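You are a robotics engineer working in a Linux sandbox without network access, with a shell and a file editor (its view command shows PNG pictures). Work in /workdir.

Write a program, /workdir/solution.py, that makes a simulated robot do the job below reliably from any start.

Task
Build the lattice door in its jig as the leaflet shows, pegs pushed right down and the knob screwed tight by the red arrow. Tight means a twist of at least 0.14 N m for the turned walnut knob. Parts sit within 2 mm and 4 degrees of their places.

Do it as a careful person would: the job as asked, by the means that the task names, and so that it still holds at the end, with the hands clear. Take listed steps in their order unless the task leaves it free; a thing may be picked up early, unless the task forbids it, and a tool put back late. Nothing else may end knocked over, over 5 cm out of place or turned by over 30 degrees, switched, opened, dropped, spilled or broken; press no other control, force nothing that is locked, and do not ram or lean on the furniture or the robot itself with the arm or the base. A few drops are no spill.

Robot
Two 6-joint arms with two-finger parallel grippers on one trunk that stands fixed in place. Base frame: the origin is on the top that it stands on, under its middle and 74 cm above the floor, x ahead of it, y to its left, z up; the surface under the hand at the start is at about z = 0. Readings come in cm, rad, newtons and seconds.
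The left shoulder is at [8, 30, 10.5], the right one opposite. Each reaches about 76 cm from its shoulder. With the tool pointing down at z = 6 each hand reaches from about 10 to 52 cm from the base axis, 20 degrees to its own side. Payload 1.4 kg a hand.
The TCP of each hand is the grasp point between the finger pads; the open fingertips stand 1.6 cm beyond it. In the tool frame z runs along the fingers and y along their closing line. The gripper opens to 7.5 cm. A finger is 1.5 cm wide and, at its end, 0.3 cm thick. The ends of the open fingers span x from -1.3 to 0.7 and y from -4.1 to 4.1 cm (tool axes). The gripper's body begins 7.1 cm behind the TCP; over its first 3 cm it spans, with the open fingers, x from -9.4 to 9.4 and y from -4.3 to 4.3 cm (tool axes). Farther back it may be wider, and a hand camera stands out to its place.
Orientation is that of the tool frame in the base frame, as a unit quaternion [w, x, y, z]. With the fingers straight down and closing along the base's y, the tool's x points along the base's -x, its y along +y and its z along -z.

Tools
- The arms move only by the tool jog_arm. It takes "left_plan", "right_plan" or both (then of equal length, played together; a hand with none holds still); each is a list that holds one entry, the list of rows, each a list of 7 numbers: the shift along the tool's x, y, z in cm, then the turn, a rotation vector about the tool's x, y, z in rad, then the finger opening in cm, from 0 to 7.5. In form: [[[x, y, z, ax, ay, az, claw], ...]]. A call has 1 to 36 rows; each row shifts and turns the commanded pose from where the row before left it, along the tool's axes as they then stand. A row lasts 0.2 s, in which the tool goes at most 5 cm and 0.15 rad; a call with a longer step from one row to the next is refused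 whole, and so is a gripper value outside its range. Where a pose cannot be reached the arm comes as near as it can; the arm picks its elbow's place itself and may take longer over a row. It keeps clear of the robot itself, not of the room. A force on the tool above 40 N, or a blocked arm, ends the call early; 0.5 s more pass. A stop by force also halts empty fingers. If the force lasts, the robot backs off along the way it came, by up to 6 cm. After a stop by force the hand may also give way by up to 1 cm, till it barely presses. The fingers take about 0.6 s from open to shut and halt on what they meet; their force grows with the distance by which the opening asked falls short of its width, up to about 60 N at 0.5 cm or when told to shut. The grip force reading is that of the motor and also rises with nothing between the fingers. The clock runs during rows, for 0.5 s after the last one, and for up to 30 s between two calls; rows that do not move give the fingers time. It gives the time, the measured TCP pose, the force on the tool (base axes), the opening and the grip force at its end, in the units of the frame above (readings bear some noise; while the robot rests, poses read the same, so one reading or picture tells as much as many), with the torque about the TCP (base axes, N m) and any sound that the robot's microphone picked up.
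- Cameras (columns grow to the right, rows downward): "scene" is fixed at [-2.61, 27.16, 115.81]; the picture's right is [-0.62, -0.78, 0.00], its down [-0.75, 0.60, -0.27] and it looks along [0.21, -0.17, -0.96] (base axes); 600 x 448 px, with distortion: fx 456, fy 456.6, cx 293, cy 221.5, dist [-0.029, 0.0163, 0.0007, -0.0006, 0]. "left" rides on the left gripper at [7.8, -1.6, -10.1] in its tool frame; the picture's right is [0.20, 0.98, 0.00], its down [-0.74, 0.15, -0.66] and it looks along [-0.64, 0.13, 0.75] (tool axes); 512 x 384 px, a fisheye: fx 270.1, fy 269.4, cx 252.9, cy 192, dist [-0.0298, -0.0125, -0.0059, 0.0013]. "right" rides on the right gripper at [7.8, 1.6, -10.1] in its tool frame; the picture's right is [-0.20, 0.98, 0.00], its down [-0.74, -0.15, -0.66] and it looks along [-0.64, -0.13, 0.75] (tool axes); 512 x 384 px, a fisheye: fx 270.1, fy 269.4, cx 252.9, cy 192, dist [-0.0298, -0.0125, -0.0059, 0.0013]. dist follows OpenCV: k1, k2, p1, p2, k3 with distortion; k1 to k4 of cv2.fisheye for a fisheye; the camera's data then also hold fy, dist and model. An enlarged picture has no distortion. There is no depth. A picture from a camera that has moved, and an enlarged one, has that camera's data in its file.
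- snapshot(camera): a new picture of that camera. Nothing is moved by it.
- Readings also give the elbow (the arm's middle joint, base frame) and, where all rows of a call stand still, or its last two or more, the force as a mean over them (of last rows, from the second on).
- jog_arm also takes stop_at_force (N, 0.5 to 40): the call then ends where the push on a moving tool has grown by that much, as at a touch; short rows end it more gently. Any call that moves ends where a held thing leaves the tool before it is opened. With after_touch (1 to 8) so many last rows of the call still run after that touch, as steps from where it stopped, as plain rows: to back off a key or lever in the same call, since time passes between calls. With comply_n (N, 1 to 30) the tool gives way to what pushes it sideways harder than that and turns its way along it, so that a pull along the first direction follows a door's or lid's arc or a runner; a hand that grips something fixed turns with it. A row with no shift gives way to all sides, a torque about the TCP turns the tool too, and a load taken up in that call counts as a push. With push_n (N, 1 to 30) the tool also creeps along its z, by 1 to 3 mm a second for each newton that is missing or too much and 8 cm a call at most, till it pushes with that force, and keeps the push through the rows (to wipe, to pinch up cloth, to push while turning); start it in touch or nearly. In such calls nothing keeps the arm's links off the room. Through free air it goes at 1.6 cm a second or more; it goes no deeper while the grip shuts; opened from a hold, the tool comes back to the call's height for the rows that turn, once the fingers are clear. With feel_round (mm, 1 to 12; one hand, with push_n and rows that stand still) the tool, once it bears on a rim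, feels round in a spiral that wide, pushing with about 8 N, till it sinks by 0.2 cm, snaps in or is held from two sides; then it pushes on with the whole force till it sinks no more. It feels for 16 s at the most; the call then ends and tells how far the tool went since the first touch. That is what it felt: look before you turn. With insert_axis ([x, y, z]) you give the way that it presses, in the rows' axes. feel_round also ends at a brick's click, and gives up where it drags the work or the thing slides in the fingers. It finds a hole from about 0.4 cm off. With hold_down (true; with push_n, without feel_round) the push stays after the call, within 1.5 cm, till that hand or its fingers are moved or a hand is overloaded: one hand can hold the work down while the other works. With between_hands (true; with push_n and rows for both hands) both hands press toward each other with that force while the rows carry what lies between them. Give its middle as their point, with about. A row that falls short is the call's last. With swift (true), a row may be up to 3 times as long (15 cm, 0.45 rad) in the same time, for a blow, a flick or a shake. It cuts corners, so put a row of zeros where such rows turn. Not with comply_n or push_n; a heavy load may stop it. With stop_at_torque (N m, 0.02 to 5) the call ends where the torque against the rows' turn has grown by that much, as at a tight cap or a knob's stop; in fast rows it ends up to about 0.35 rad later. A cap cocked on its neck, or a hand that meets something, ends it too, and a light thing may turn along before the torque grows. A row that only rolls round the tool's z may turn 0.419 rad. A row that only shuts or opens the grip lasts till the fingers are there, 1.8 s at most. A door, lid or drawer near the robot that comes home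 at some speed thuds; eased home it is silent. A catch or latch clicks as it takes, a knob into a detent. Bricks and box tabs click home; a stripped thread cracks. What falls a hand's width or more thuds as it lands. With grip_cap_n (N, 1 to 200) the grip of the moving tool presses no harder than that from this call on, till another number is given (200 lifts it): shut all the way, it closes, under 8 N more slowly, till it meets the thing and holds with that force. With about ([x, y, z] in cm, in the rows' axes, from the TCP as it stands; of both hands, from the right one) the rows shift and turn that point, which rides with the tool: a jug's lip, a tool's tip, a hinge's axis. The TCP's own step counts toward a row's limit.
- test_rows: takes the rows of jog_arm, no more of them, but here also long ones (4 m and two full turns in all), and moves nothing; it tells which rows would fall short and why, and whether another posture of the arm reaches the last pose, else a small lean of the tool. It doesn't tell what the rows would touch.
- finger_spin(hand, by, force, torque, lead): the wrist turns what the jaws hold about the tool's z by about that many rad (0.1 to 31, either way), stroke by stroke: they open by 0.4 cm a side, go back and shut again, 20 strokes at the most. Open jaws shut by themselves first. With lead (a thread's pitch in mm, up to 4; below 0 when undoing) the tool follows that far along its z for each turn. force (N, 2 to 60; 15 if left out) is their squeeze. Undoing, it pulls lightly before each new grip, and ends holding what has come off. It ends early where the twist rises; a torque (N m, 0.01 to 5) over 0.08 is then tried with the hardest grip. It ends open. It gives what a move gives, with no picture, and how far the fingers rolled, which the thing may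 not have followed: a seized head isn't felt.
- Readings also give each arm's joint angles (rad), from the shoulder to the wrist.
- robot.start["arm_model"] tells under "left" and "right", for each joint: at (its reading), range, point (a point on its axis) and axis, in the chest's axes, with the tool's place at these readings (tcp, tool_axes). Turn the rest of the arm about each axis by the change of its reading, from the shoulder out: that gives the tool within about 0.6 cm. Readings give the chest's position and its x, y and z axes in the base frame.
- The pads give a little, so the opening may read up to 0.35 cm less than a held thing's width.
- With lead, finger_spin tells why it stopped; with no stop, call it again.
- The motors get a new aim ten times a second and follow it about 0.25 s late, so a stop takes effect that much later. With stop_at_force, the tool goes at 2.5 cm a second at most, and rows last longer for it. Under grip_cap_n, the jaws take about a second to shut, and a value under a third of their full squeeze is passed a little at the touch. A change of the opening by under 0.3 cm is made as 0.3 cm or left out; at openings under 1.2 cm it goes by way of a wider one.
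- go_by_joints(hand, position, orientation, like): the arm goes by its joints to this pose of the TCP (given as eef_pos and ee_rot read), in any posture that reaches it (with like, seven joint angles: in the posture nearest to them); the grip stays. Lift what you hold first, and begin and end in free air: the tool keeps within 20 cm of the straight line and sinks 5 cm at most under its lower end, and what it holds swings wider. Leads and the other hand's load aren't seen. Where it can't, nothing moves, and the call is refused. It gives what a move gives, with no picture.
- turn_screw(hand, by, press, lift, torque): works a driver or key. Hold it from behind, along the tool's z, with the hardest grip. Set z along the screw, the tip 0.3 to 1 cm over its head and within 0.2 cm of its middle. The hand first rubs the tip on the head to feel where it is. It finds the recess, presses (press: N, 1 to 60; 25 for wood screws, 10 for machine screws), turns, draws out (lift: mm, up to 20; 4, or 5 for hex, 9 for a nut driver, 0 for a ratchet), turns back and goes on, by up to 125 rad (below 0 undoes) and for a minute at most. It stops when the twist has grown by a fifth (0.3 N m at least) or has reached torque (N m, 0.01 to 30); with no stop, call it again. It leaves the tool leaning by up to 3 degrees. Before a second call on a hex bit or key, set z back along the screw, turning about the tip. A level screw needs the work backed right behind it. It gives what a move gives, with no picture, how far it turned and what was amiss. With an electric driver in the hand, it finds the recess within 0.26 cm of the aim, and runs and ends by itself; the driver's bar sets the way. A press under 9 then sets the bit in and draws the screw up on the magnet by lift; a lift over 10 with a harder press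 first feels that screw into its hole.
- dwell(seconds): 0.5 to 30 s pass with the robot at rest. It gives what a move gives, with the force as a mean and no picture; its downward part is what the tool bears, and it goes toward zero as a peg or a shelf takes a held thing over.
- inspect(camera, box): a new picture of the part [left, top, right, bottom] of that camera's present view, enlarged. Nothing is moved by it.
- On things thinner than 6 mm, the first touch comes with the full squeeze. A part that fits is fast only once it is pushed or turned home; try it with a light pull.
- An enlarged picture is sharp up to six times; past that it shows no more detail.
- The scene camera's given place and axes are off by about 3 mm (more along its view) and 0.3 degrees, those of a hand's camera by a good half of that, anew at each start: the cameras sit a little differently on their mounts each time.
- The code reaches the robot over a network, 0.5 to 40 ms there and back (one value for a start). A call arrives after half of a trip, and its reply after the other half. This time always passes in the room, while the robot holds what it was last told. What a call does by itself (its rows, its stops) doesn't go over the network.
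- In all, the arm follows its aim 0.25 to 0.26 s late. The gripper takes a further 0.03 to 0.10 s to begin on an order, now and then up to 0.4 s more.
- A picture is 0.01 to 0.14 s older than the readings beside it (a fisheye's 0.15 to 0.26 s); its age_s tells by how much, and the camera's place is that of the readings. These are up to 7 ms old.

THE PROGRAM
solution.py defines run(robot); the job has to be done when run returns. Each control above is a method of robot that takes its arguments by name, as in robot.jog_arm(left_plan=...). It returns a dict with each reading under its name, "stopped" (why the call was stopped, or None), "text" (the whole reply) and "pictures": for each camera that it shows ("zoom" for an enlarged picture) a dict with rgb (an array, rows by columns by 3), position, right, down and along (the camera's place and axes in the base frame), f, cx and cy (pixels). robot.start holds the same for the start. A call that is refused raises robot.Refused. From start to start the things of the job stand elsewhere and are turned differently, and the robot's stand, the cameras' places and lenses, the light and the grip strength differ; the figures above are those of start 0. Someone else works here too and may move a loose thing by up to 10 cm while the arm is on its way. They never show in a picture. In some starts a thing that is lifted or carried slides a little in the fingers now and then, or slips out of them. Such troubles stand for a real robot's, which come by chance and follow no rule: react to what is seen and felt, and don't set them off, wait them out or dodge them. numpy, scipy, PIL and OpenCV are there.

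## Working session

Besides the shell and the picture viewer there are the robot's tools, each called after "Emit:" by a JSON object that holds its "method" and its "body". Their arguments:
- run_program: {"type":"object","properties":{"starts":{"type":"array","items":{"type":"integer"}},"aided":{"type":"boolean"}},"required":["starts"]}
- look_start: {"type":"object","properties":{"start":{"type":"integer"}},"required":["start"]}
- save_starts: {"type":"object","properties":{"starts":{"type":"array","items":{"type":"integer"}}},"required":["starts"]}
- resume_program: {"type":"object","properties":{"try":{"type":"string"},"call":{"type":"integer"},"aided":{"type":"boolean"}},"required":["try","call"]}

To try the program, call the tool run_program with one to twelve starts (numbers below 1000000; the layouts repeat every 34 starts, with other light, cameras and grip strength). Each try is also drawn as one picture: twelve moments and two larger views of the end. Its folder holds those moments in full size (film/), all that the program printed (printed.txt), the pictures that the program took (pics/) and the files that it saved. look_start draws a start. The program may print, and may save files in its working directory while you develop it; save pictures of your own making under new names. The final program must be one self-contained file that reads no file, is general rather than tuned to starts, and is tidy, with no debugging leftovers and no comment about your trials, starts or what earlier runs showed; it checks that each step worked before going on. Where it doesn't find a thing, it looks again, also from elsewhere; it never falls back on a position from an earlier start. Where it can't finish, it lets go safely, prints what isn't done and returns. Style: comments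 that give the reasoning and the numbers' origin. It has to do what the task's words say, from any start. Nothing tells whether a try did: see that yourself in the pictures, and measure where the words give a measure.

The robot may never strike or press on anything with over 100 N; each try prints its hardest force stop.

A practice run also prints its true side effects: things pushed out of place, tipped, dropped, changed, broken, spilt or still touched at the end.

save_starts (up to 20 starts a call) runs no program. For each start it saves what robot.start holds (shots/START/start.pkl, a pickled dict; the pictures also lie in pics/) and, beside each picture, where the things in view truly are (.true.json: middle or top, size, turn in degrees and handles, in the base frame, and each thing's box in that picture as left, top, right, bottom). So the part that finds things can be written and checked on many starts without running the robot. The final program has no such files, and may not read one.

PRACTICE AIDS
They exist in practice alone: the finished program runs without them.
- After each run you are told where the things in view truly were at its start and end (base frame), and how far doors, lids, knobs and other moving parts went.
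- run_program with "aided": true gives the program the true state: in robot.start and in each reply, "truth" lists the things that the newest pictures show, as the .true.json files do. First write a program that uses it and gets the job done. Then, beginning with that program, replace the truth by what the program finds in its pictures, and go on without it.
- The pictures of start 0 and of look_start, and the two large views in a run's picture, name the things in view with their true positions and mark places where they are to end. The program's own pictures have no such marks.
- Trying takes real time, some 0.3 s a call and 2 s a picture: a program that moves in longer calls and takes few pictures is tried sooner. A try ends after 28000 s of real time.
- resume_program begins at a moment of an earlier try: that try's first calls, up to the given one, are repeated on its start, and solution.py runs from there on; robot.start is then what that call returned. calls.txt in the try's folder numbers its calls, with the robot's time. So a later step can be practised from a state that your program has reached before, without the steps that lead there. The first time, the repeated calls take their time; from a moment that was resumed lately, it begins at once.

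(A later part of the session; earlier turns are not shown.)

View /workdir/tmp/m.png

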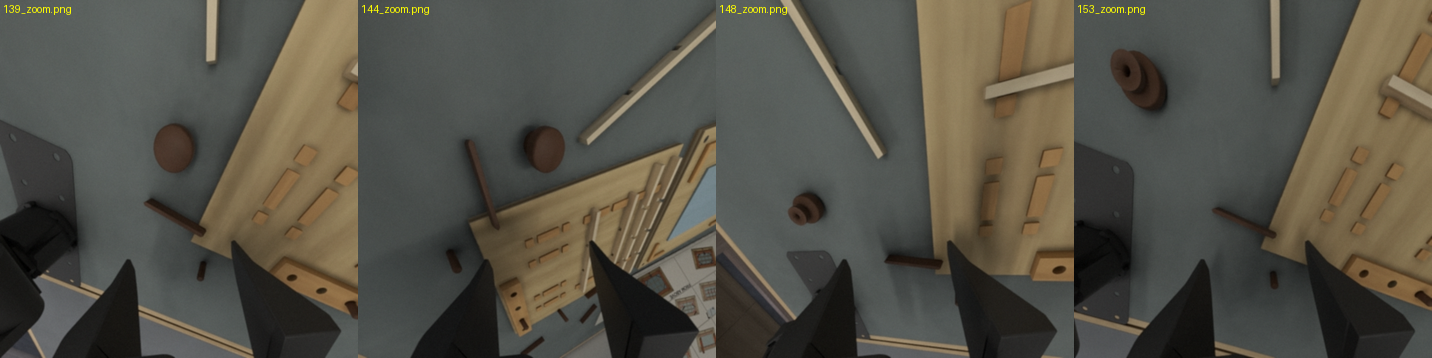

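```bash
cd /workdir; ls parts; wc -l parts/*.py; cat parts/15_things.py
```

```text
00_head.py
10_shapes.py
15_things.py
20_vision.py
30_arm.py
40_bench.py
50_survey.py
60_handling.py
70_plan.py
80_fitting.py
85_knob.py
90_job.py
   103 parts/00_head.py
    85 parts/10_shapes.py
   220 parts/15_things.py
   249 parts/20_vision.py
   388 parts/30_arm.py
   221 parts/40_bench.py
   525 parts/50_survey.py
   227 parts/60_handling.py
   221 parts/70_plan.py
   302 parts/80_fitting.py
   113 parts/85_knob.py
   177 parts/90_job.py
  2831 total
# ------------------------------------------------------------------------------- the jig and the parts
# All sizes were measured in enlarged pictures of the things themselves.

BOARD = 1.2  # the jig's board, on which the door lies
STOP_X, STOP_Y = 9.935, 12.435  # inner faces of the jig's corner stops
ARROW = [(-10.3, 0, BOARD), (-12.11, 1.21, BOARD), (-12.11, -1.21, BOARD), (-10.3, 0, BOARD)]
CORNERS = list(itertools.product((-1, 1), repeat=2))
STUD = np.array([0, -0.2, 1.2])  # the middle of the knob's stud, which stands a little outward on its stile


def jig_shape():
    blocks = [box((-12.5, 12.5), (-15, 15), (0, BOARD), PLY),
              box((-6.936, 6.936), (-9.44, 9.44), (BOARD, BOARD + 0.39), BLUE)]
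    for a, b in CORNERS:
        for xs, ys in (((-3.99, 0.856), (0, 0.856)), ((0, 0.856), (-3.99, 0))):
            blocks.append(box(a * np.add(STOP_X, xs), b * np.add(STOP_Y, ys), (BOARD, BOARD + 0.54), BEECH))
    return Shape(blocks, [ARROW] + [ring(a * 11.41, b * 13.92, BOARD, 0.4) for a, b in CORNERS], spacing=0.53)


def teeth(half_length, notches, width):
    """The stretches of a part's length that are left between its notches."""
    ends = [-half_length] + [x + side * width / 2 for x in notches for side in (-1, 1)] + [half_length]
    return list(zip(ends[::2], ends[1::2]))


def member_shape(half_length, lap_side, notches, studded=False):
    """A stile (its end laps below, lap_side -1) or a rail (laps above), with blind notches toward +y."""
    lap, half_width, half_height = 2.635, 1.3, 0.8
    notch, deep, floor = 0.56, 0.6, 0.4  # a notch's width and depth, and how far its floor lies below the middle
    hole, inset, stud = 0.43, 1.3, 0.3  # a peg hole's radius and its distance from the end, and the stud's radius
    shoulder, back = half_length - lap, half_width - deep
    width, height = (-half_width, half_width), (-half_height, half_height)
    blocks = [box((-shoulder, shoulder), (-half_width, back), height, CHERRY),
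              box((-shoulder, shoulder), (back, half_width), (-half_height, -floor), CHERRY)]
    blocks += [box(xs, (back, half_width), (-floor, half_height), CHERRY) for xs in teeth(shoulder, notches, notch)]
    blocks += [box((end * shoulder, end * half_length), width, (0, lap_side * half_height), CHERRY) for end in (-1, 1)]
    if studded:
        blocks.append(lathe([(stud, half_height), (stud, 1.5), (stud - 0.1, 1.6)], BRASS, STUD))
    top = max(0, lap_side * half_height)
    return Shape(blocks, [ring(end * (half_length - inset), 0, top, hole) for end in (-1, 1)])


def bar_shape(half_length, notch_side, notches):
    """A lattice bar, halved from above (notch_side 1) or from below (-1) where the other bars cross it."""
    half_width, half_height, notch, floor = 0.25, 0.6, 0.56, -0.02
    width = (-half_width, half_width)
    blocks = [box((-half_length, half_length), width, (notch_side * floor, -notch_side * half_height), MAPLE)]
    blocks += [box(xs, width, (notch_side * floor, notch_side * half_height), MAPLE)
               for xs in teeth(half_length, notches, notch)]
    return Shape(blocks)


def brace_shape():
    """A corner brace, both ends pointed at a right angle."""
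    half_length, half_width, half_height, point = 3.15, 0.2, 0.6, 0.2
    return Shape([Block([(a * (half_length - point * abs(b)), b * half_width, c * half_height)
                         for a, c in CORNERS for b in (-1, 0, 1)], WALNUT)], spacing=0.2)


def peg_shape():
    """A round peg, chamfered at both ends."""
    radius, half, ease, rise = 0.4, 1.4, 0.1, 0.14
    return Shape([lathe([(radius - ease, -half), (radius, rise - half), (radius, half - rise), (radius - ease, half)],
                        WALNUT)], spacing=0.15)


def knob_shape():
    return Shape([lathe([(0.91, -1.25), (0.91, -0.98), (0.7, -0.34)], WALNUT),
                  lathe([(0.7, -0.34), (1.4, 0.2), (1.4, 1.07), (1.28, 1.25)], WALNUT)], spacing=0.2)


def tray_shape():
    """The parts board with its block for pegs and its low combs."""
    x, y, top = 11.16, 13.46, 0.9  # the board
    near, far, side, high, hole = -2.6, 10.52, 1.2, 1.92, 0.44  # the block
    comb, long, inner, outer, slot, slit = 1.22, 6.6, 3.59, 6.8, 0.66, 0.58  # the combs' height, places and gaps
    blocks = [box((-x, x), (-y, y), (0, top), PLY), box((near, far), (-12 - side, -12 + side), (top, high), BEECH)]
    for rows, middle, spans in (((long,), 6, teeth(7.2, (-6, -3, 0, 3, 6), slot)),
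                                ((inner, outer), -6.1, teeth(2.8, (-1.6, 1.6), slit))):
        blocks += [box((a * row - 0.5, a * row + 0.5), np.add(middle, ys), (top, comb), BEECH)
                   for row in rows for a in (-1, 1) for ys in spans]
    return Shape(blocks, [ring(at, -12, high, hole) for at in (-1, 2.3, 5.6, 8.9)], spacing=0.53)


JIG, TRAY = jig_shape(), tray_shape()

DOWN = np.diag([-1.0, 1, -1])  # the tool's axes with the fingers straight down
TIP_CORNERS = np.array([(0.7, 0, 1.6), (-0.45, 0, 1.6)])
# The tool's pose in a part's frame, and the width between the pads. A grip that comes askew squares the part up
# as it shuts, and so turns into another grip (after).
Grip = collections.namedtuple("Grip", "cost tool width after", defaults=(None,))
LEANS = np.arange(-0.8, 0.61, 0.2)  # below 0 the camera goes down; beyond these, it or the palm meets the bench


def fingers_at(lean, x, floor, flip=0):
    """The tool pointing down but for a lean, its lowest tip corner at the floor and its pads' middle over x."""
    axes = rot(flip * math.pi * Z) @ DOWN @ rot(lean * Y)
    corners, pad = TIP_CORNERS @ axes.T, axes @ (0, 0, 1.1)
    return pose((x - pad[0], -pad[1], floor - corners[:, 2].min()), axes)


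class Kind:
    """A kind of part: its shape, the poses in which it looks the same (twins), and the ways to hold it, each
    of which stands for its twins too. A long part lies along its x and a round one along its z; +z is up in
    the door."""

    def __init__(self, name, shape, half, turns=1, reversible=False):
        self.name, self.shape, self.half = name, shape, np.array(half)
        self.material, self.round = shape.blocks[0].material, turns > 2
        self.twins = np.array([turned(2 * math.pi * k / turns * Z) @ turned(end * math.pi * X)
                               for k in range(turns) for end in range(1 + reversible)])
        faces, flips = range(2 if reversible else 4), range(3 - turns)
        # The ways in which it can lie along a heading. On its side, the knob's slim foot sinks by 0.33 rad.
        if self.round:
            rests = [turned(angle * Y) for angle in ((0, math.pi / 2) if reversible else (0, 1.24, -1.24, math.pi))]
        else:
            rests = [turned(flip * math.pi * Z) @ turned(face * math.pi / 2 * X) for flip in flips for face in faces]
        corners = np.vstack([block.corners for block in shape.blocks if block.material != BRASS])
        self.rests = [shifted(rest, -apply(rest, corners)[:, 2].min() * Z) for rest in rests]
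        grips = self.round_grips() if self.round else self.long_grips(faces, flips)
        self.grips = sorted(grips, key=lambda grip: grip.cost)
        self.last_resorts = [] if self.round else list(self.awkward_grips(faces, flips))
        r = self.half.min()
        self.spheres = np.array([(*place, r) for place in itertools.product(
            *(np.linspace(r - h, h - r, math.ceil((h - r) / max(r, 0.4) / 0.7) + 1) for h in self.half))])

    def section(self, face):
        """With this face up: the turn that brings it there, the half width and height, and the height for the
        fingertips, which stay 0.2 cm above the underside if they can."""
        width, height = self.half[1:][::-1 if face % 2 else 1]
        floor = max(0.2 - height, height - 1.05) if height > 0.3 else 0.03 - height
        return turned(face * math.pi / 2 * X), width, height, floor

    def long_grips(self, faces, flips):
        """Across any face, anywhere short of the ends."""
        shares = np.linspace(-0.7, 0.7, 13 if self.half[0] > 5 else 7)
        for face, flip, share, lean in itertools.product(faces, flips, shares, LEANS):
            turn, width, _, floor = self.section(face)
            # The camera sees only what lies ahead of the fingers, so it is better to have a little more there.
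            cost = 3 * abs(lean) + 3 * abs(share + 0.1 * (2 * flip - 1))
            yield Grip(cost, turn @ fingers_at(lean, share * self.half[0], floor, flip), 2 * width)

    def awkward_grips(self, faces, flips):
        """For a part that lies far off or close beside something, and only to bring it elsewhere: a bar by its very
        end, a brace from end to end, or any part with the hand canted about it, one fingertip near the ground."""
        for face, flip, lean in itertools.product(faces, flips, LEANS):
            turn, width, height, floor = self.section(face)
            if self.half[0] < 3.5:
                for aside in (-0.2, 0, 0.2, 0.4):
                    tool = turned(math.pi / 2 * Z) @ fingers_at(lean, aside, floor)
                    yield Grip(3 + 3 * abs(lean) + abs(aside), turn @ tool, 2 * self.half[0] - 0.1)
            elif self.half[1] < 0.3:
                for x in (0.8 - self.half[0], self.half[0] - 0.8):
                    yield Grip(3 + 3 * abs(lean), turn @ fingers_at(lean, x, floor, flip), 2 * width)
            for share, cant in itertools.product((-0.7, -0.35, 0, 0.35, 0.7), (-0.6, -0.4, -0.2, 0.2, 0.4, 0.6)):
                askew = 2 * width * math.cos(cant) + 0.8 * abs(math.sin(cant))
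                tips = max(floor, 0.03 - height + (askew / 2 + 0.9) * abs(math.sin(cant)))
                if tips < height - 0.4:
                    square = fingers_at(lean, share * self.half[0], 0, flip)
                    tool = pose((0, (height - tips) * math.tan(cant) / 2, tips), rot(cant * X)) @ square
                    cost = 3 + 3 * math.hypot(lean, 1.3 * cant) + abs(share)
                    yield Grip(cost, turn @ tool, askew, Grip(cost, turn @ shifted(square, tips * Z), 2 * width))

    def round_grips(self):
        """By the upper end: from above, and from the side for a part that lies. Taken with a lean of 0.84 rad to
        one side, it stands when the hand leans by 0.73 rad to the other."""
        radius, height = self.half[1:]
        for lean in LEANS[1:]:
            yield Grip(3 * abs(lean), fingers_at(lean, 0, height - (0.9 if radius < 1 else 1.05)), 2 * radius)
        for flip, lean in itertools.product((0, 1), np.arange(-0.84, 0.6, 0.14)):
            tool = fingers_at(lean, 0.55 - height, max(0.03 - radius, -0.8), flip)
            yield Grip(1 + 3 * abs(lean), turned(math.pi / 2 * Y) @ tool, 2 * radius)

    def rest_of(self, where):
        """The rest that has the same side up as this pose."""
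        return max(self.rests, key=lambda rest: ((rest @ self.twins)[:, 2, :3] @ where[2, :3]).max())

    def turns_left(self, where):
        """How many quarter turns a pose is from upright."""
        return round(math.acos(np.clip((where @ self.twins)[:, 2, 2].max(), -1, 1)) / (math.pi / 2))


STUDDED = Kind("studded stile", member_shape(12.35, -1, (-5, 0, 5), True), (12.35, 1.3, 0.8))
PLAIN = Kind("plain stile", member_shape(12.35, -1, (-5, 0, 5)), (12.35, 1.3, 0.8))
RAIL = Kind("rail", member_shape(9.85, 1, (-2.5, 2.5)), (9.85, 1.3, 0.8))
LONG = Kind("long bar", bar_shape(10.3, 1, (-5, 0, 5)), (10.3, 0.25, 0.6), 2)
SHORT = Kind("short bar", bar_shape(7.8, -1, (-2.5, 2.5)), (7.8, 0.25, 0.6), 2)
BRACE = Kind("brace", brace_shape(), (3.15, 0.2, 0.6), 2, True)
PEG = Kind("peg", peg_shape(), (0.4, 0.4, 1.4), 24, True)
KNOB = Kind("knob", knob_shape(), (1.4, 1.4, 1.25), 24)
KINDS = [STUDDED, PLAIN, RAIL, LONG, SHORT, BRACE, PEG, KNOB]


class Slot:
    """A part's place in the jig's frame. Each guide (slot, x, y, axes) names an earlier part that it has to
    meet at that point, along those axes."""

    def __init__(self, kind, x, y, height, yaw=0.0, guides=()):
        self.kind, self.pose, self.guides = kind, pose((x, y, BOARD + height), rot(yaw * math.pi * Z)), guides


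def leaflet():
    """The leaflet's steps, each a list of slots whose order is free. The red arrow lies toward -x."""
    stiles = {a: Slot(kind, a * 8.55, 0, 0.8, a / 2) for a, kind in ((-1, STUDDED), (1, PLAIN))}
    rails = {b: Slot(RAIL, 0, b * 11.05, 0.8, (b + 1) / 2, [(stiles[a], a * 8.55, b * 11.05, "xy") for a in stiles])
             for b in (-1, 1)}
    pegs = [Slot(PEG, a * 8.55, b * 11.05, 1.4, 0, [(rails[b], a * 8.55, b * 11.05, "xy")]) for a, b in CORNERS]
    longs = {a: Slot(LONG, a * 2.5, 0, 1.0, 0.5, [(rails[b], a * 2.5, b * 10, "xy") for b in rails]) for a in (-1, 1)}
    shorts = {b: Slot(SHORT, 0, b * 5, 1.0, 0, [(stiles[a], a * 7.5, b * 5, "xy") for a in stiles]
                      + [(longs[a], a * 2.5, b * 5, "xy") for a in longs]) for b in (0, -1, 1)}
    braces = [Slot(BRACE, a * 5, b * 7.5, 1.0, -a * b / 4,
                   [(longs[a], a * 2.75, b * 9.75, "x"), (rails[b], a * 2.75, b * 9.75, "y"),
                    (stiles[a], a * 7.25, b * 5.25, "x"), (shorts[b], a * 7.25, b * 5.25, "y")]) for a, b in CORNERS]
    knob = Slot(KNOB, STUD[1] - 8.55, 0, 2.85, 0, [(stiles[-1], -8.55, 0, "xy")])
    return [[stiles[-1]], [stiles[1]], list(rails.values()), pegs, list(longs.values()), list(shorts.values()),
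            braces, [knob]]


STEPS = leaflet()
```

```bash
cd /workdir; cat parts/70_plan.py
```

```text
# ------------------------------------------------------------------------------------------------ planning

# One carry: an arm takes the part with a grip, opening by a spare, and leaves it at a target (None: its slot).
# With a relay, which is a pose in the air and a grip, the other hand takes the part over on the way.
Carry = collections.namedtuple("Carry", "cost arm grip spare target relay", defaults=(None, None, None))
Shove = collections.namedtuple("Shove", "cost arm tools")


def slot_pose(bench, slot):
    """Where a part has to go so as to meet the earlier parts as they lie: a least-squares shift and turn."""
    rows, values = list(np.diag([0.05, 0.05, 0.5])), [0, 0, 0]
    for guide, x, y, axes in slot.guides:
        point = np.array([x, y, BOARD + 1.2])
        moved = apply(inv(bench.jig) @ bench.placed[guide].pose @ inv(guide.pose), point) - point
        lever = np.cross(Z, point - slot.pose[:3, 3])
        for k in map("xy".index, axes):
            rows.append([k == 0, k == 1, lever[k]])
            values.append(moved[k])
    x, y, turn = np.linalg.lstsq(np.array(rows, float), values, rcond=None)[0]
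    return bench.jig @ pose(slot.pose[:3, 3] + (x, y, 0), rot(turn * Z) @ slot.pose[:3, :3])


def crowding(room, tool, opening, margin):
    """What it costs that a hand lacks this margin beside its fingers, and a little below them."""
    return 10 * max(-room.clearance(carried(tool, hand_spheres(opening)) + [0, 0, 0.25, margin]) - 0.03, 0)


def wariness(bench, tool, failed):
    """After setbacks, chance has a say, and poses like those that have failed cost more, so that the same mistake
    is not made again and again."""
    likeness = (math.exp(-np.sum(np.divide(gap(tool, old), (2, 0.3)) ** 2)) for old in failed)
    return bench.rng.uniform(0, 0.6) * min(bench.setbacks, 4) + len(failed) + 1.5 * sum(likeness)


def ways_to_take(bench, thing, where):
    """All the grips that either arm can have on a loose part at this pose, the best first."""
    found, failed, place = [], bench.failures(where[:3, 3], 2), where[:3, 3]
    for grips in (thing.kind.grips, thing.kind.last_resorts):
        for arm in bench.arms if len(failed) > 1 or all(carry.cost > 3.5 for carry in found) else ():
            room = bench.room(arm, thing, parked=True)
            for grip in grips:
                tools = ((spare, stance(arm, room, thing.kind, where, grip, spare)) for spare in SPARES)
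                spare, tool = next((pair for pair in tools if pair[1] is not None), (0, None))
                if spare:
                    cost = grip.cost + SPARES.index(spare) ** 2 + wariness(bench, tool, failed)
                    cost += crowding(room, tool, grip.width + spare, 0.25)  # the hand comes down up to 0.2 cm off
                    sight_line = np.outer(np.arange(1, 6), unit(apply(raised(tool, 2), arm.mount[:3, 3]) - place))
                    cost += 2 * (room.clearance(np.column_stack([place + sight_line, np.zeros(5)])) < 0)
                    found.append(Carry(cost, arm, grip, spare))
    return sorted(found, key=lambda carry: carry.cost)


def passable(arm, room, tools):
    """Whether the shut hand can go through these poses."""
    postures = [arm.reach(tool, 0.1) for tool in tools]
    return all(q is not None and room.clearance(arm.spheres(q, 0, False)) > -0.05 for q in postures)


def pushes(bench, thing, rear, length):
    """The ways to push a part that far from its rear end, whose frame has x along the push. The fingertips come
    down behind it, if need be a little aside, and then close in till a wall stops them. They should push with a
    finger's broad outer face rather than with their narrow edges."""
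    failed = bench.failures(thing.place, 2)
    for arm in bench.arms:
        rooms = [bench.room(arm, without, parked=True) for without in (None, thing)]
        for quarter, lean, cant in itertools.product(range(4), LEANS, (-0.4, -0.2, 0, 0.2, 0.4)):
            behind = pose(-1.2 * X, rot(quarter * math.pi / 2 * Z) @ rot(cant * X)) @ fingers_at(lean, 0, 0)
            for aside in (0, 0.7, -0.7):
                # The push is a little longer than the part's way, as the fingers trail by a centimetre.
                start, end = (rear @ shifted(behind, (x, aside, 0)) for x in (0, length + 1.8))
                if (crowding(rooms[0], start, 0, 0.2) == 0 and passable(arm, rooms[0], [raised(start, HOVER), start])
                        and passable(arm, rooms[1], line(start, end, 1.5))):
                    cost = 2 * math.hypot(lean, cant) + 1.5 * (quarter % 2 == 0) + wariness(bench, start, failed)
                    tools = [start, rear @ behind, rear @ shifted(behind, (length + 1.8) * X)]
                    yield Shove(cost + len(failed), arm, inv(thing.pose) @ np.array(tools))
                    break


def ways_to_shove(bench, thing):
    """A part that lies against a wall leaves no room for a finger beside it. These are the shortest pushes, from
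    either end, that bring it where it can be taken. The walls all run along the jig's axes."""
    yaw = heading((inv(bench.jig) @ axis_frame(thing.kind, thing.pose))[:3, 0])
    square = round(yaw / (math.pi / 2)) * math.pi / 2
    for way in (0, math.pi):
        frame = pose(thing.place, bench.jig[:3, :3] @ rot((way + (square if abs(yaw - square) < 0.2 else yaw)) * Z))
        corners = apply(inv(frame) @ thing.pose, thing.kind.half * list(itertools.product((-1, 1), repeat=3)))
        xs, ys, zs = corners[corners[:, 0].argsort()[:4]].T
        rear = frame @ pose((xs.min(), ys.mean(), zs.min() + 0.25 * np.ptp(zs)))
        for length in range(4, 17, 2):
            takes = ways_to_take(bench, thing, shifted(thing.pose, (length - 1) * frame[:3, 0]))
            if takes and takes[0].cost < 3.2:
                for push in sorted(pushes(bench, thing, rear, length), key=lambda push: push.cost)[:8]:
                    if all(push.arm.allowed(push.arm.reach(tool, -1)) for tool in thing.pose @ push.tools):
                        yield push._replace(cost=3 + push.cost + 0.1 * length)
                break


def ways_to_fit(bench, slot, without):
    """All the grips with which either arm can put a part in its slot, the best first, once a loose part is gone.
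    They come from above, and to be spun, the knob has to stand right on the tool's axis."""
    found, where = [], slot_pose(bench, slot)
    grips = [grip for grip in slot.kind.grips if grip.tool[2, 2] < (-0.999 if slot.kind is KNOB else -0.8)]
    for arm in bench.arms:
        room = bench.room(arm, without, parked=True)
        across = 0.06 * max(0, 3 - arm.side * where[1, 3])  # on the other hand's side, that hand cannot look on
        for grip in grips:
            tool = stance(arm, room, slot.kind, where, grip, SPARES[1])
            if tool is not None:
                low = tool[2, 2] > -0.9  # fingers that lean far reach over the parts beside the slot
                found.append(Carry(grip.cost + across + low + crowding(room, tool, grip.width, 0.45), arm, grip))
    return sorted(found, key=lambda carry: carry.cost)


def free_places(bench, thing, rest, arms, margin):
    """Poses in this rest on the bare mat, with a margin free all round; those handiest for the arms first."""
    kind, room = thing.kind, bench.room(arms[0], thing, parked=True)
    room.halves[0] = 0  # the mat itself is no obstacle, but any place where a hand has failed is
    room.spheres = np.vstack([room.spheres] + [(*place, 1) for place, _ in bench.misses])
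    spots = bench_map(bench, min(margin + 0.5, 3)).points * [1, 1, 0]
    away = np.max([np.abs(np.linalg.norm(spots - arm.foot * [1, 1, 0], axis=1) - 33) for arm in arms], axis=0)
    for spot in spots[np.argsort(away + 0.02 * np.linalg.norm(spots - thing.place, axis=1))[:np.sum(away < 20)]]:
        for yaw in np.arange(1 if kind.round and abs(rest[2, 2]) > 0.9 else 16) * math.pi / 8:
            where = pose(spot, rot(yaw * Z)) @ rest
            spheres = carried(where, kind.spheres) + [0, 0, 0, margin]
            on_bench = np.all(np.abs(apply(inv(bench.jig), spheres[:, :3])[:, :2]) < np.array([27, BENCH_Y[1] - 6]))
            if on_bench and room.clearance(spheres) > 0:
                yield where


def suits(kind, rest, grip):
    """Whether the hand comes from above and clears the mat when it has this grip on a part in this rest."""
    tools = rest @ kind.twins @ (grip.after or grip).tool
    tool = tools[tools[:, 2, 2].argmin()]
    return tool[2, 2] < STEEP and (carried(tool, hand_spheres(grip.width)) @ [0, 0, 1, -1]).min() > -0.05


def by_way_of_mat(bench, thing, rest, firsts, seconds, effort):
    """The best carry with one of the first grips to a free place, from which one of the second grips can take
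    the part on. With more effort, more grips and tighter places are tried."""
    kind, rooms = thing.kind, {arm: bench.room(arm, thing, parked=True) for arm in bench.arms}
    options, margin = [], 1.3 if effort > 1 else 5 if kind.round else 2.5  # round parts may roll or fall over

    def works(carry, where):
        return stance(carry.arm, rooms[carry.arm], kind, where, carry.grip.after or carry.grip, SPARES[0]) is not None

    for arms in itertools.product(bench.arms, repeat=2):
        lists = [list(itertools.islice((c for c in carries if c.arm is arm and suits(kind, rest, c.grip)), 4 * effort))
                 for arm, carries in zip(arms, (firsts, seconds))]
        places = free_places(bench, thing, rest, arms, margin) if all(lists) else ()
        for where in itertools.islice(places, 150 * effort):
            ends = (next((carry for carry in carries if works(carry, where)), None) for carries in lists)
            ends = list(itertools.takewhile(bool, ends))
            if len(ends) == 2:
                options.append(ends[0]._replace(cost=1.5 + 0.3 * ends[0].cost + ends[1].cost, target=where))
                break
    return min(options, key=lambda carry: carry.cost, default=None)


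def meeting(bench, thing, carry):
    """A relay in which the other hand gets a long part a quarter turn nearer to its top. The part is rolled
    by 45 degrees, so that each hand comes from its own side."""
    kind, giver, taker, held = thing.kind, carry.arm, bench.other(carry.arm), carry.grip.after or carry.grip
    rooms, options = [bench.room(arm, thing, parked=True) for arm in (giver, taker)], []
    grips = [grip for grip in kind.grips if abs(grip.tool[0, 2]) < 0.01
             and kind.turns_left(pose(axes=DOWN) @ inv(grip.tool)) == kind.turns_left(thing.pose) - 1]
    for x, yaw, roll in itertools.product((30, 36), np.arange(12) * math.pi / 6, (-math.pi / 4, math.pi / 4)):
        where = pose((x, 0, 13), rot(yaw * Z) @ rot(roll * X)) @ kind.rest_of(thing.pose)
        first = stance(giver, rooms[0], kind, where, held, SPARES[0])
        if first is not None and giver.side * first[1, 2] < -0.4:
            rooms[1].spheres = giver.spheres(giver.reach(first), held.width, False) + [0, 0, 0, 0.6]
            for grip in grips:
                second = stance(taker, rooms[1], kind, where, grip, SPARES[0])
                if second is not None:
                    ease = min(slack(arm.reach(tool @ pose(-back * Z), -1)) for back in (0, HOVER + 1)
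                               for arm, tool in ((giver, first), (taker, second)))
                    options += [(grip.cost - 3 * ease, where, grip)] * bool(ease > 0.1)
                    break
    return min(options, key=lambda option: option[0], default=())[1:]


def any_way(bench, kind):
    return [Carry(grip.cost, arm, grip) for grip in kind.grips for arm in bench.arms]


def detour(bench, thing, takes, fits, effort):
    """A carry that leaves a part handier for its slot, and a quarter turn nearer to upright if it is not."""
    kind, turns, anyhow = thing.kind, thing.kind.turns_left(thing.pose), any_way(bench, thing.kind)
    onward, stubborn = fits if turns < 2 else anyhow, turns and len(bench.failures(thing.place, 2)) > 2
    for rest in (rest for rest in kind.rests if kind.turns_left(rest) == max(turns - 1, 0)):
        if kind.round or not turns:
            carry = None if stubborn else by_way_of_mat(bench, thing, rest, takes, onward, effort)
            if carry or not turns:
                return carry
            anyhow = [carry for carry in anyhow if suits(kind, rest, carry.grip)]
            break
        for carry in () if stubborn else takes[:12 * effort]:
            relay = meeting(bench, thing, carry)
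            relayed = relay and [Carry(0, bench.other(carry.arm), relay[1])]
            last = relayed and by_way_of_mat(bench, thing, rest, relayed, onward, effort)
            if last:
                return carry._replace(cost=carry.cost + last.cost, target=last.target, relay=relay)
    # It cannot be turned from where it lies, so it is first brought to a better place.
    return by_way_of_mat(bench, thing, kind.rest_of(thing.pose), takes, anyhow, effort) if effort > 1 else None


def plan(bench, takes, slot, effort):
    """The best next carry that brings a part on its way to a slot, and that part; or nothing. takes has the ways
    to take each of the parts that will do."""
    things = list(takes)
    fits = ways_to_fit(bench, slot, things[0] if len(things) == 1 else None)
    extra = {(carry.arm, id(carry.grip)): carry.cost - carry.grip.cost for carry in fits}
    options = [(carry._replace(cost=carry.cost + extra[carry.arm, id(carry.grip)]), thing)
               for thing in things for carry in takes[thing] if (carry.arm, id(carry.grip)) in extra]
    bother = {thing: takes[thing][0].cost + 3 * slot.kind.turns_left(thing.pose) for thing in things if takes[thing]}
    for thing in sorted(bother, key=bother.get):
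        if fits and all(carry.target is None and carry.cost > fits[0].cost + 1.5 for carry, _ in options):
            carry = detour(bench, thing, takes[thing], fits, effort)
            options += [(carry, thing)] if carry else []
    return min(options, key=lambda option: option[0].cost, default=())
```

```bash
cd /workdir; cat parts/90_job.py
```

```text
# ------------------------------------------------------------------------------------------------- the job

PATIENCE = 5400  # seconds; the 17 parts take about two minutes each


def on_jig(bench, thing):
    places = apply(inv(bench.jig) @ thing.pose, thing.kind.spheres[:, :3])
    return np.any(np.all(np.abs(places[:, :2]) < (STOP_X, STOP_Y), axis=1))


def choose(bench, slots):
    """The best carry or shove toward one of these slots, with its part and its slot. What lies on the jig is in
    the way, so it goes first."""
    kind, first = slots[0].kind, bench.setbacks // 3 % len(slots)
    strays = [thing for thing in bench.loose if on_jig(bench, thing)]
    for thing in (thing for thing in strays if thing.kind is not kind):
        takes = ways_to_take(bench, thing, thing.pose)
        carry = by_way_of_mat(bench, thing, thing.kind.rest_of(thing.pose), takes, any_way(bench, thing.kind), 4)
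        if carry:
            return carry, thing, None
    things = [thing for thing in bench.loose if thing.kind is kind]
    for some in [[thing] for thing in things if thing in strays and len(things) > 1] + [things]:
        takes = {thing: ways_to_take(bench, thing, thing.pose) for thing in some}
        least = min((carry.cost for carries in takes.values() for carry in carries), default=math.inf)
        shoves = [(way, thing, None) for thing in some if least > 5.5 for way in ways_to_shove(bench, thing)]
        if any(way.cost < least for way, _, _ in shoves):
            return min(shoves, key=lambda option: option[0].cost)
        for effort, slot in itertools.product((1, 4), slots[first:] + slots[:first]):
            best = plan(bench, takes, slot, effort)
            if best:
                return *best, slot
    bench.loose = [thing for thing in bench.loose if thing.kind.material != kind.material]
    for arm in bench.arms:
        arm.refusals.clear()
    survey(bench)
    raise Trouble(f"no {kind.name} was to be had")


def advance(bench, slots):
    """Bring a part one carry nearer to one of these slots, or screw the knob home if it stands on its stud."""
    for thing in bench.loose:
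        if thing.kind is slots[0].kind is KNOB and thing.pose[2, 2] > 0.95:
            if gap(thing.pose, slot_pose(bench, slots[0]))[0] < 1.1:
                return screw_home(bench, slots[0], thing)
    way, thing, slot = choose(bench, slots)
    if isinstance(way, Shove):
        log("SHOVE", thing.kind.name, way.arm.name, "cost %.1f" % way.cost, face(thing), thing.place, (thing.pose @ way.tools)[:, :3, 3].round(1).tolist())  #DBG
        return shove(bench, way.arm, thing, *way.tools)
    _, arm, grip, spare, target, relay = way
    log("CARRY", thing.kind.name, arm.name, "cost %.1f" % _, face(thing), thing.place, None if target is None else target[:3, 3], "RELAY" * bool(relay), "spare", spare, "resort" * all(grip is not g for g in thing.kind.grips), "cant" * bool(grip.after))  #DBG
    take(bench, arm, thing, grip, spare)
    grip = grip.after or grip
    if relay:
        hand_over(bench, arm, grip, *relay)
        arm, grip = bench.other(arm), relay[1]
    if target is None:
        insert(bench, arm, slot, grip)
    else:
        set_down(bench, arm, grip, target)


def places_aside(bench, arm):
    """Grips and poses with which the held part can go down on the mat, as near to upright as its hold allows."""
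    thing, room = Thing(arm.load, arm.tool @ arm.hold), bench.room(arm, parked=True)
    for rest in sorted(thing.kind.rests, key=thing.kind.turns_left):
        grip = Grip(0, inv(rest) @ pose(0.4 * Z) @ rest @ inv(arm.hold), arm.width)  # the tips may stick out below it
        for where in itertools.islice(free_places(bench, thing, rest, [arm], 2), 400 * suits(thing.kind, rest, grip)):
            if stance(arm, room, thing.kind, where, grip, SPARES[0]) is not None:
                yield grip, where


def put_aside(bench, arm, tries):
    """Put the held part down, to be looked at and taken anew: on the mat, or if that fails, right where it is."""
    choices = list(itertools.islice(places_aside(bench, arm), 1 + 5 * tries)) if tries < 3 else []
    if choices:
        set_down(bench, arm, *choices[-1])
        bench.hints.append(bench.loose.pop().place)
    else:
        spheres = carried(arm.tool @ arm.hold, arm.load.spheres)
        drop = (spheres[:, 2] - spheres[:, 3] - bench.room(arm).heights(spheres[:, :3])).min()
        bench.hints.append(arm.tool[:3, 3])
        arm.move(shifted(arm.tool, -max(drop, 0) * Z), 0.5)
        let_go(arm, SPARES[1])


def clear_hands(bench, tries):
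    """After trouble: draw both hands out, the empty one first, and put down what is held."""
    for arm in sorted(bench.arms, key=lambda arm: bool(arm.load)):
        arm.took(arm.robot.dwell(seconds=0.5))
        if arm.load and arm.width < 0.15:
            bench.hints.append(arm.tool[:3, 3])
            arm.load = arm.hold = None
        if not arm.load and arm.opening == 0:
            arm.play(opening=arm.width + SPARES[1], rest=2)
        if arm.tool[2, 3] < 8 or gap(arm.tool, bench.other(arm).tool)[0] < 6 and not arm.load:
            arm.rise(HOVER + 1)
    for arm in bench.arms:
        if arm.load:
            put_aside(bench, arm, tries)


def persist(bench, action, *arguments, tries=4):
    """Do something, and after any trouble, be it a refused call or sums that a bad picture has thrown out, clear
    the hands and do it anew."""
    failures = 0  # to clear the hands
    for attempt in range(tries):
        try:
            if attempt:
                failures += 1
                clear_hands(bench, failures - 1)
                failures = 0
            return action(bench, *arguments)
        except Exception as trouble:
            print(f"Setback at {bench.clock:.0f} s: {trouble}.")
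            log("TROUBLE", sys.exc_info()[1], *(["BUG", __import__("traceback").format_exc()] if sys.exc_info()[0] is not Trouble else []))  #DBG
            bench.setbacks += 1
            if attempt == tries - 1:
                raise


def open_slots(bench):
    """What is left of the leaflet's first step that is not done."""
    return next(filter(None, ([slot for slot in step if slot not in bench.placed] for step in STEPS)), [])


def fit_one(bench):
    """Fill one more slot. A part may need a few carries, to be turned over or brought nearer."""
    for _ in range(10):
        VIEWS.clear()  #DBG
        if bench.clock > PATIENCE:
            raise Trouble("it all takes far too long")
        while bench.hints:
            look_round(bench, bench.hints.pop())
        slots = open_slots(bench)
        if slots:
            advance(bench, slots)
        if not slots or slots != open_slots(bench):
            return
    raise Trouble(f"the {slots[0].kind.name} does not get to its place")


def build(bench):
    """Work through the leaflet: 17 parts, and a few more rounds for any that come out again."""
    for _ in range(24):
        if not open_slots(bench):
            return
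        if open_slots(bench) in STEPS: checkpoint(bench, open_slots(bench)[0].kind.name)  #DBG
        bench.setbacks = 0
        persist(bench, fit_one, tries=20)
    raise Trouble("parts come out again and again")


def withdraw(bench):
    clear_hands(bench, 0)
    for arm in bench.arms:
        bench.park(arm)


def run(robot):
    robot = Counted(robot)  #DBG
    bench = Bench(robot)
    try:
        first = persist(bench, find_jig, tries=2)
        for arm in (first, bench.other(first)):
            persist(bench, set_up, arm)
        while bench.surveys < 3 and any(lacking(bench).values()):
            persist(bench, survey)
        save("scan.pkl", views=[pack(v) for v in VIEWS], scan=bench.scan, jig=bench.jig, tray=bench.tray, leaflet=bench.leaflet)  #DBG
        build(bench)
        print("The door is built.")
    except Exception as trouble:
        left = collections.Counter(slot.kind.name for step in STEPS for slot in step if slot not in bench.placed)
        print(f"Stopped, as {trouble}. Not fitted:", ", ".join(f"{count} x {name}" for name, count in left.items()))
    try:
        persist(bench, withdraw, tries=6)
    except Exception as trouble:
        print(f"The arms are not parked, as {trouble}.")
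```

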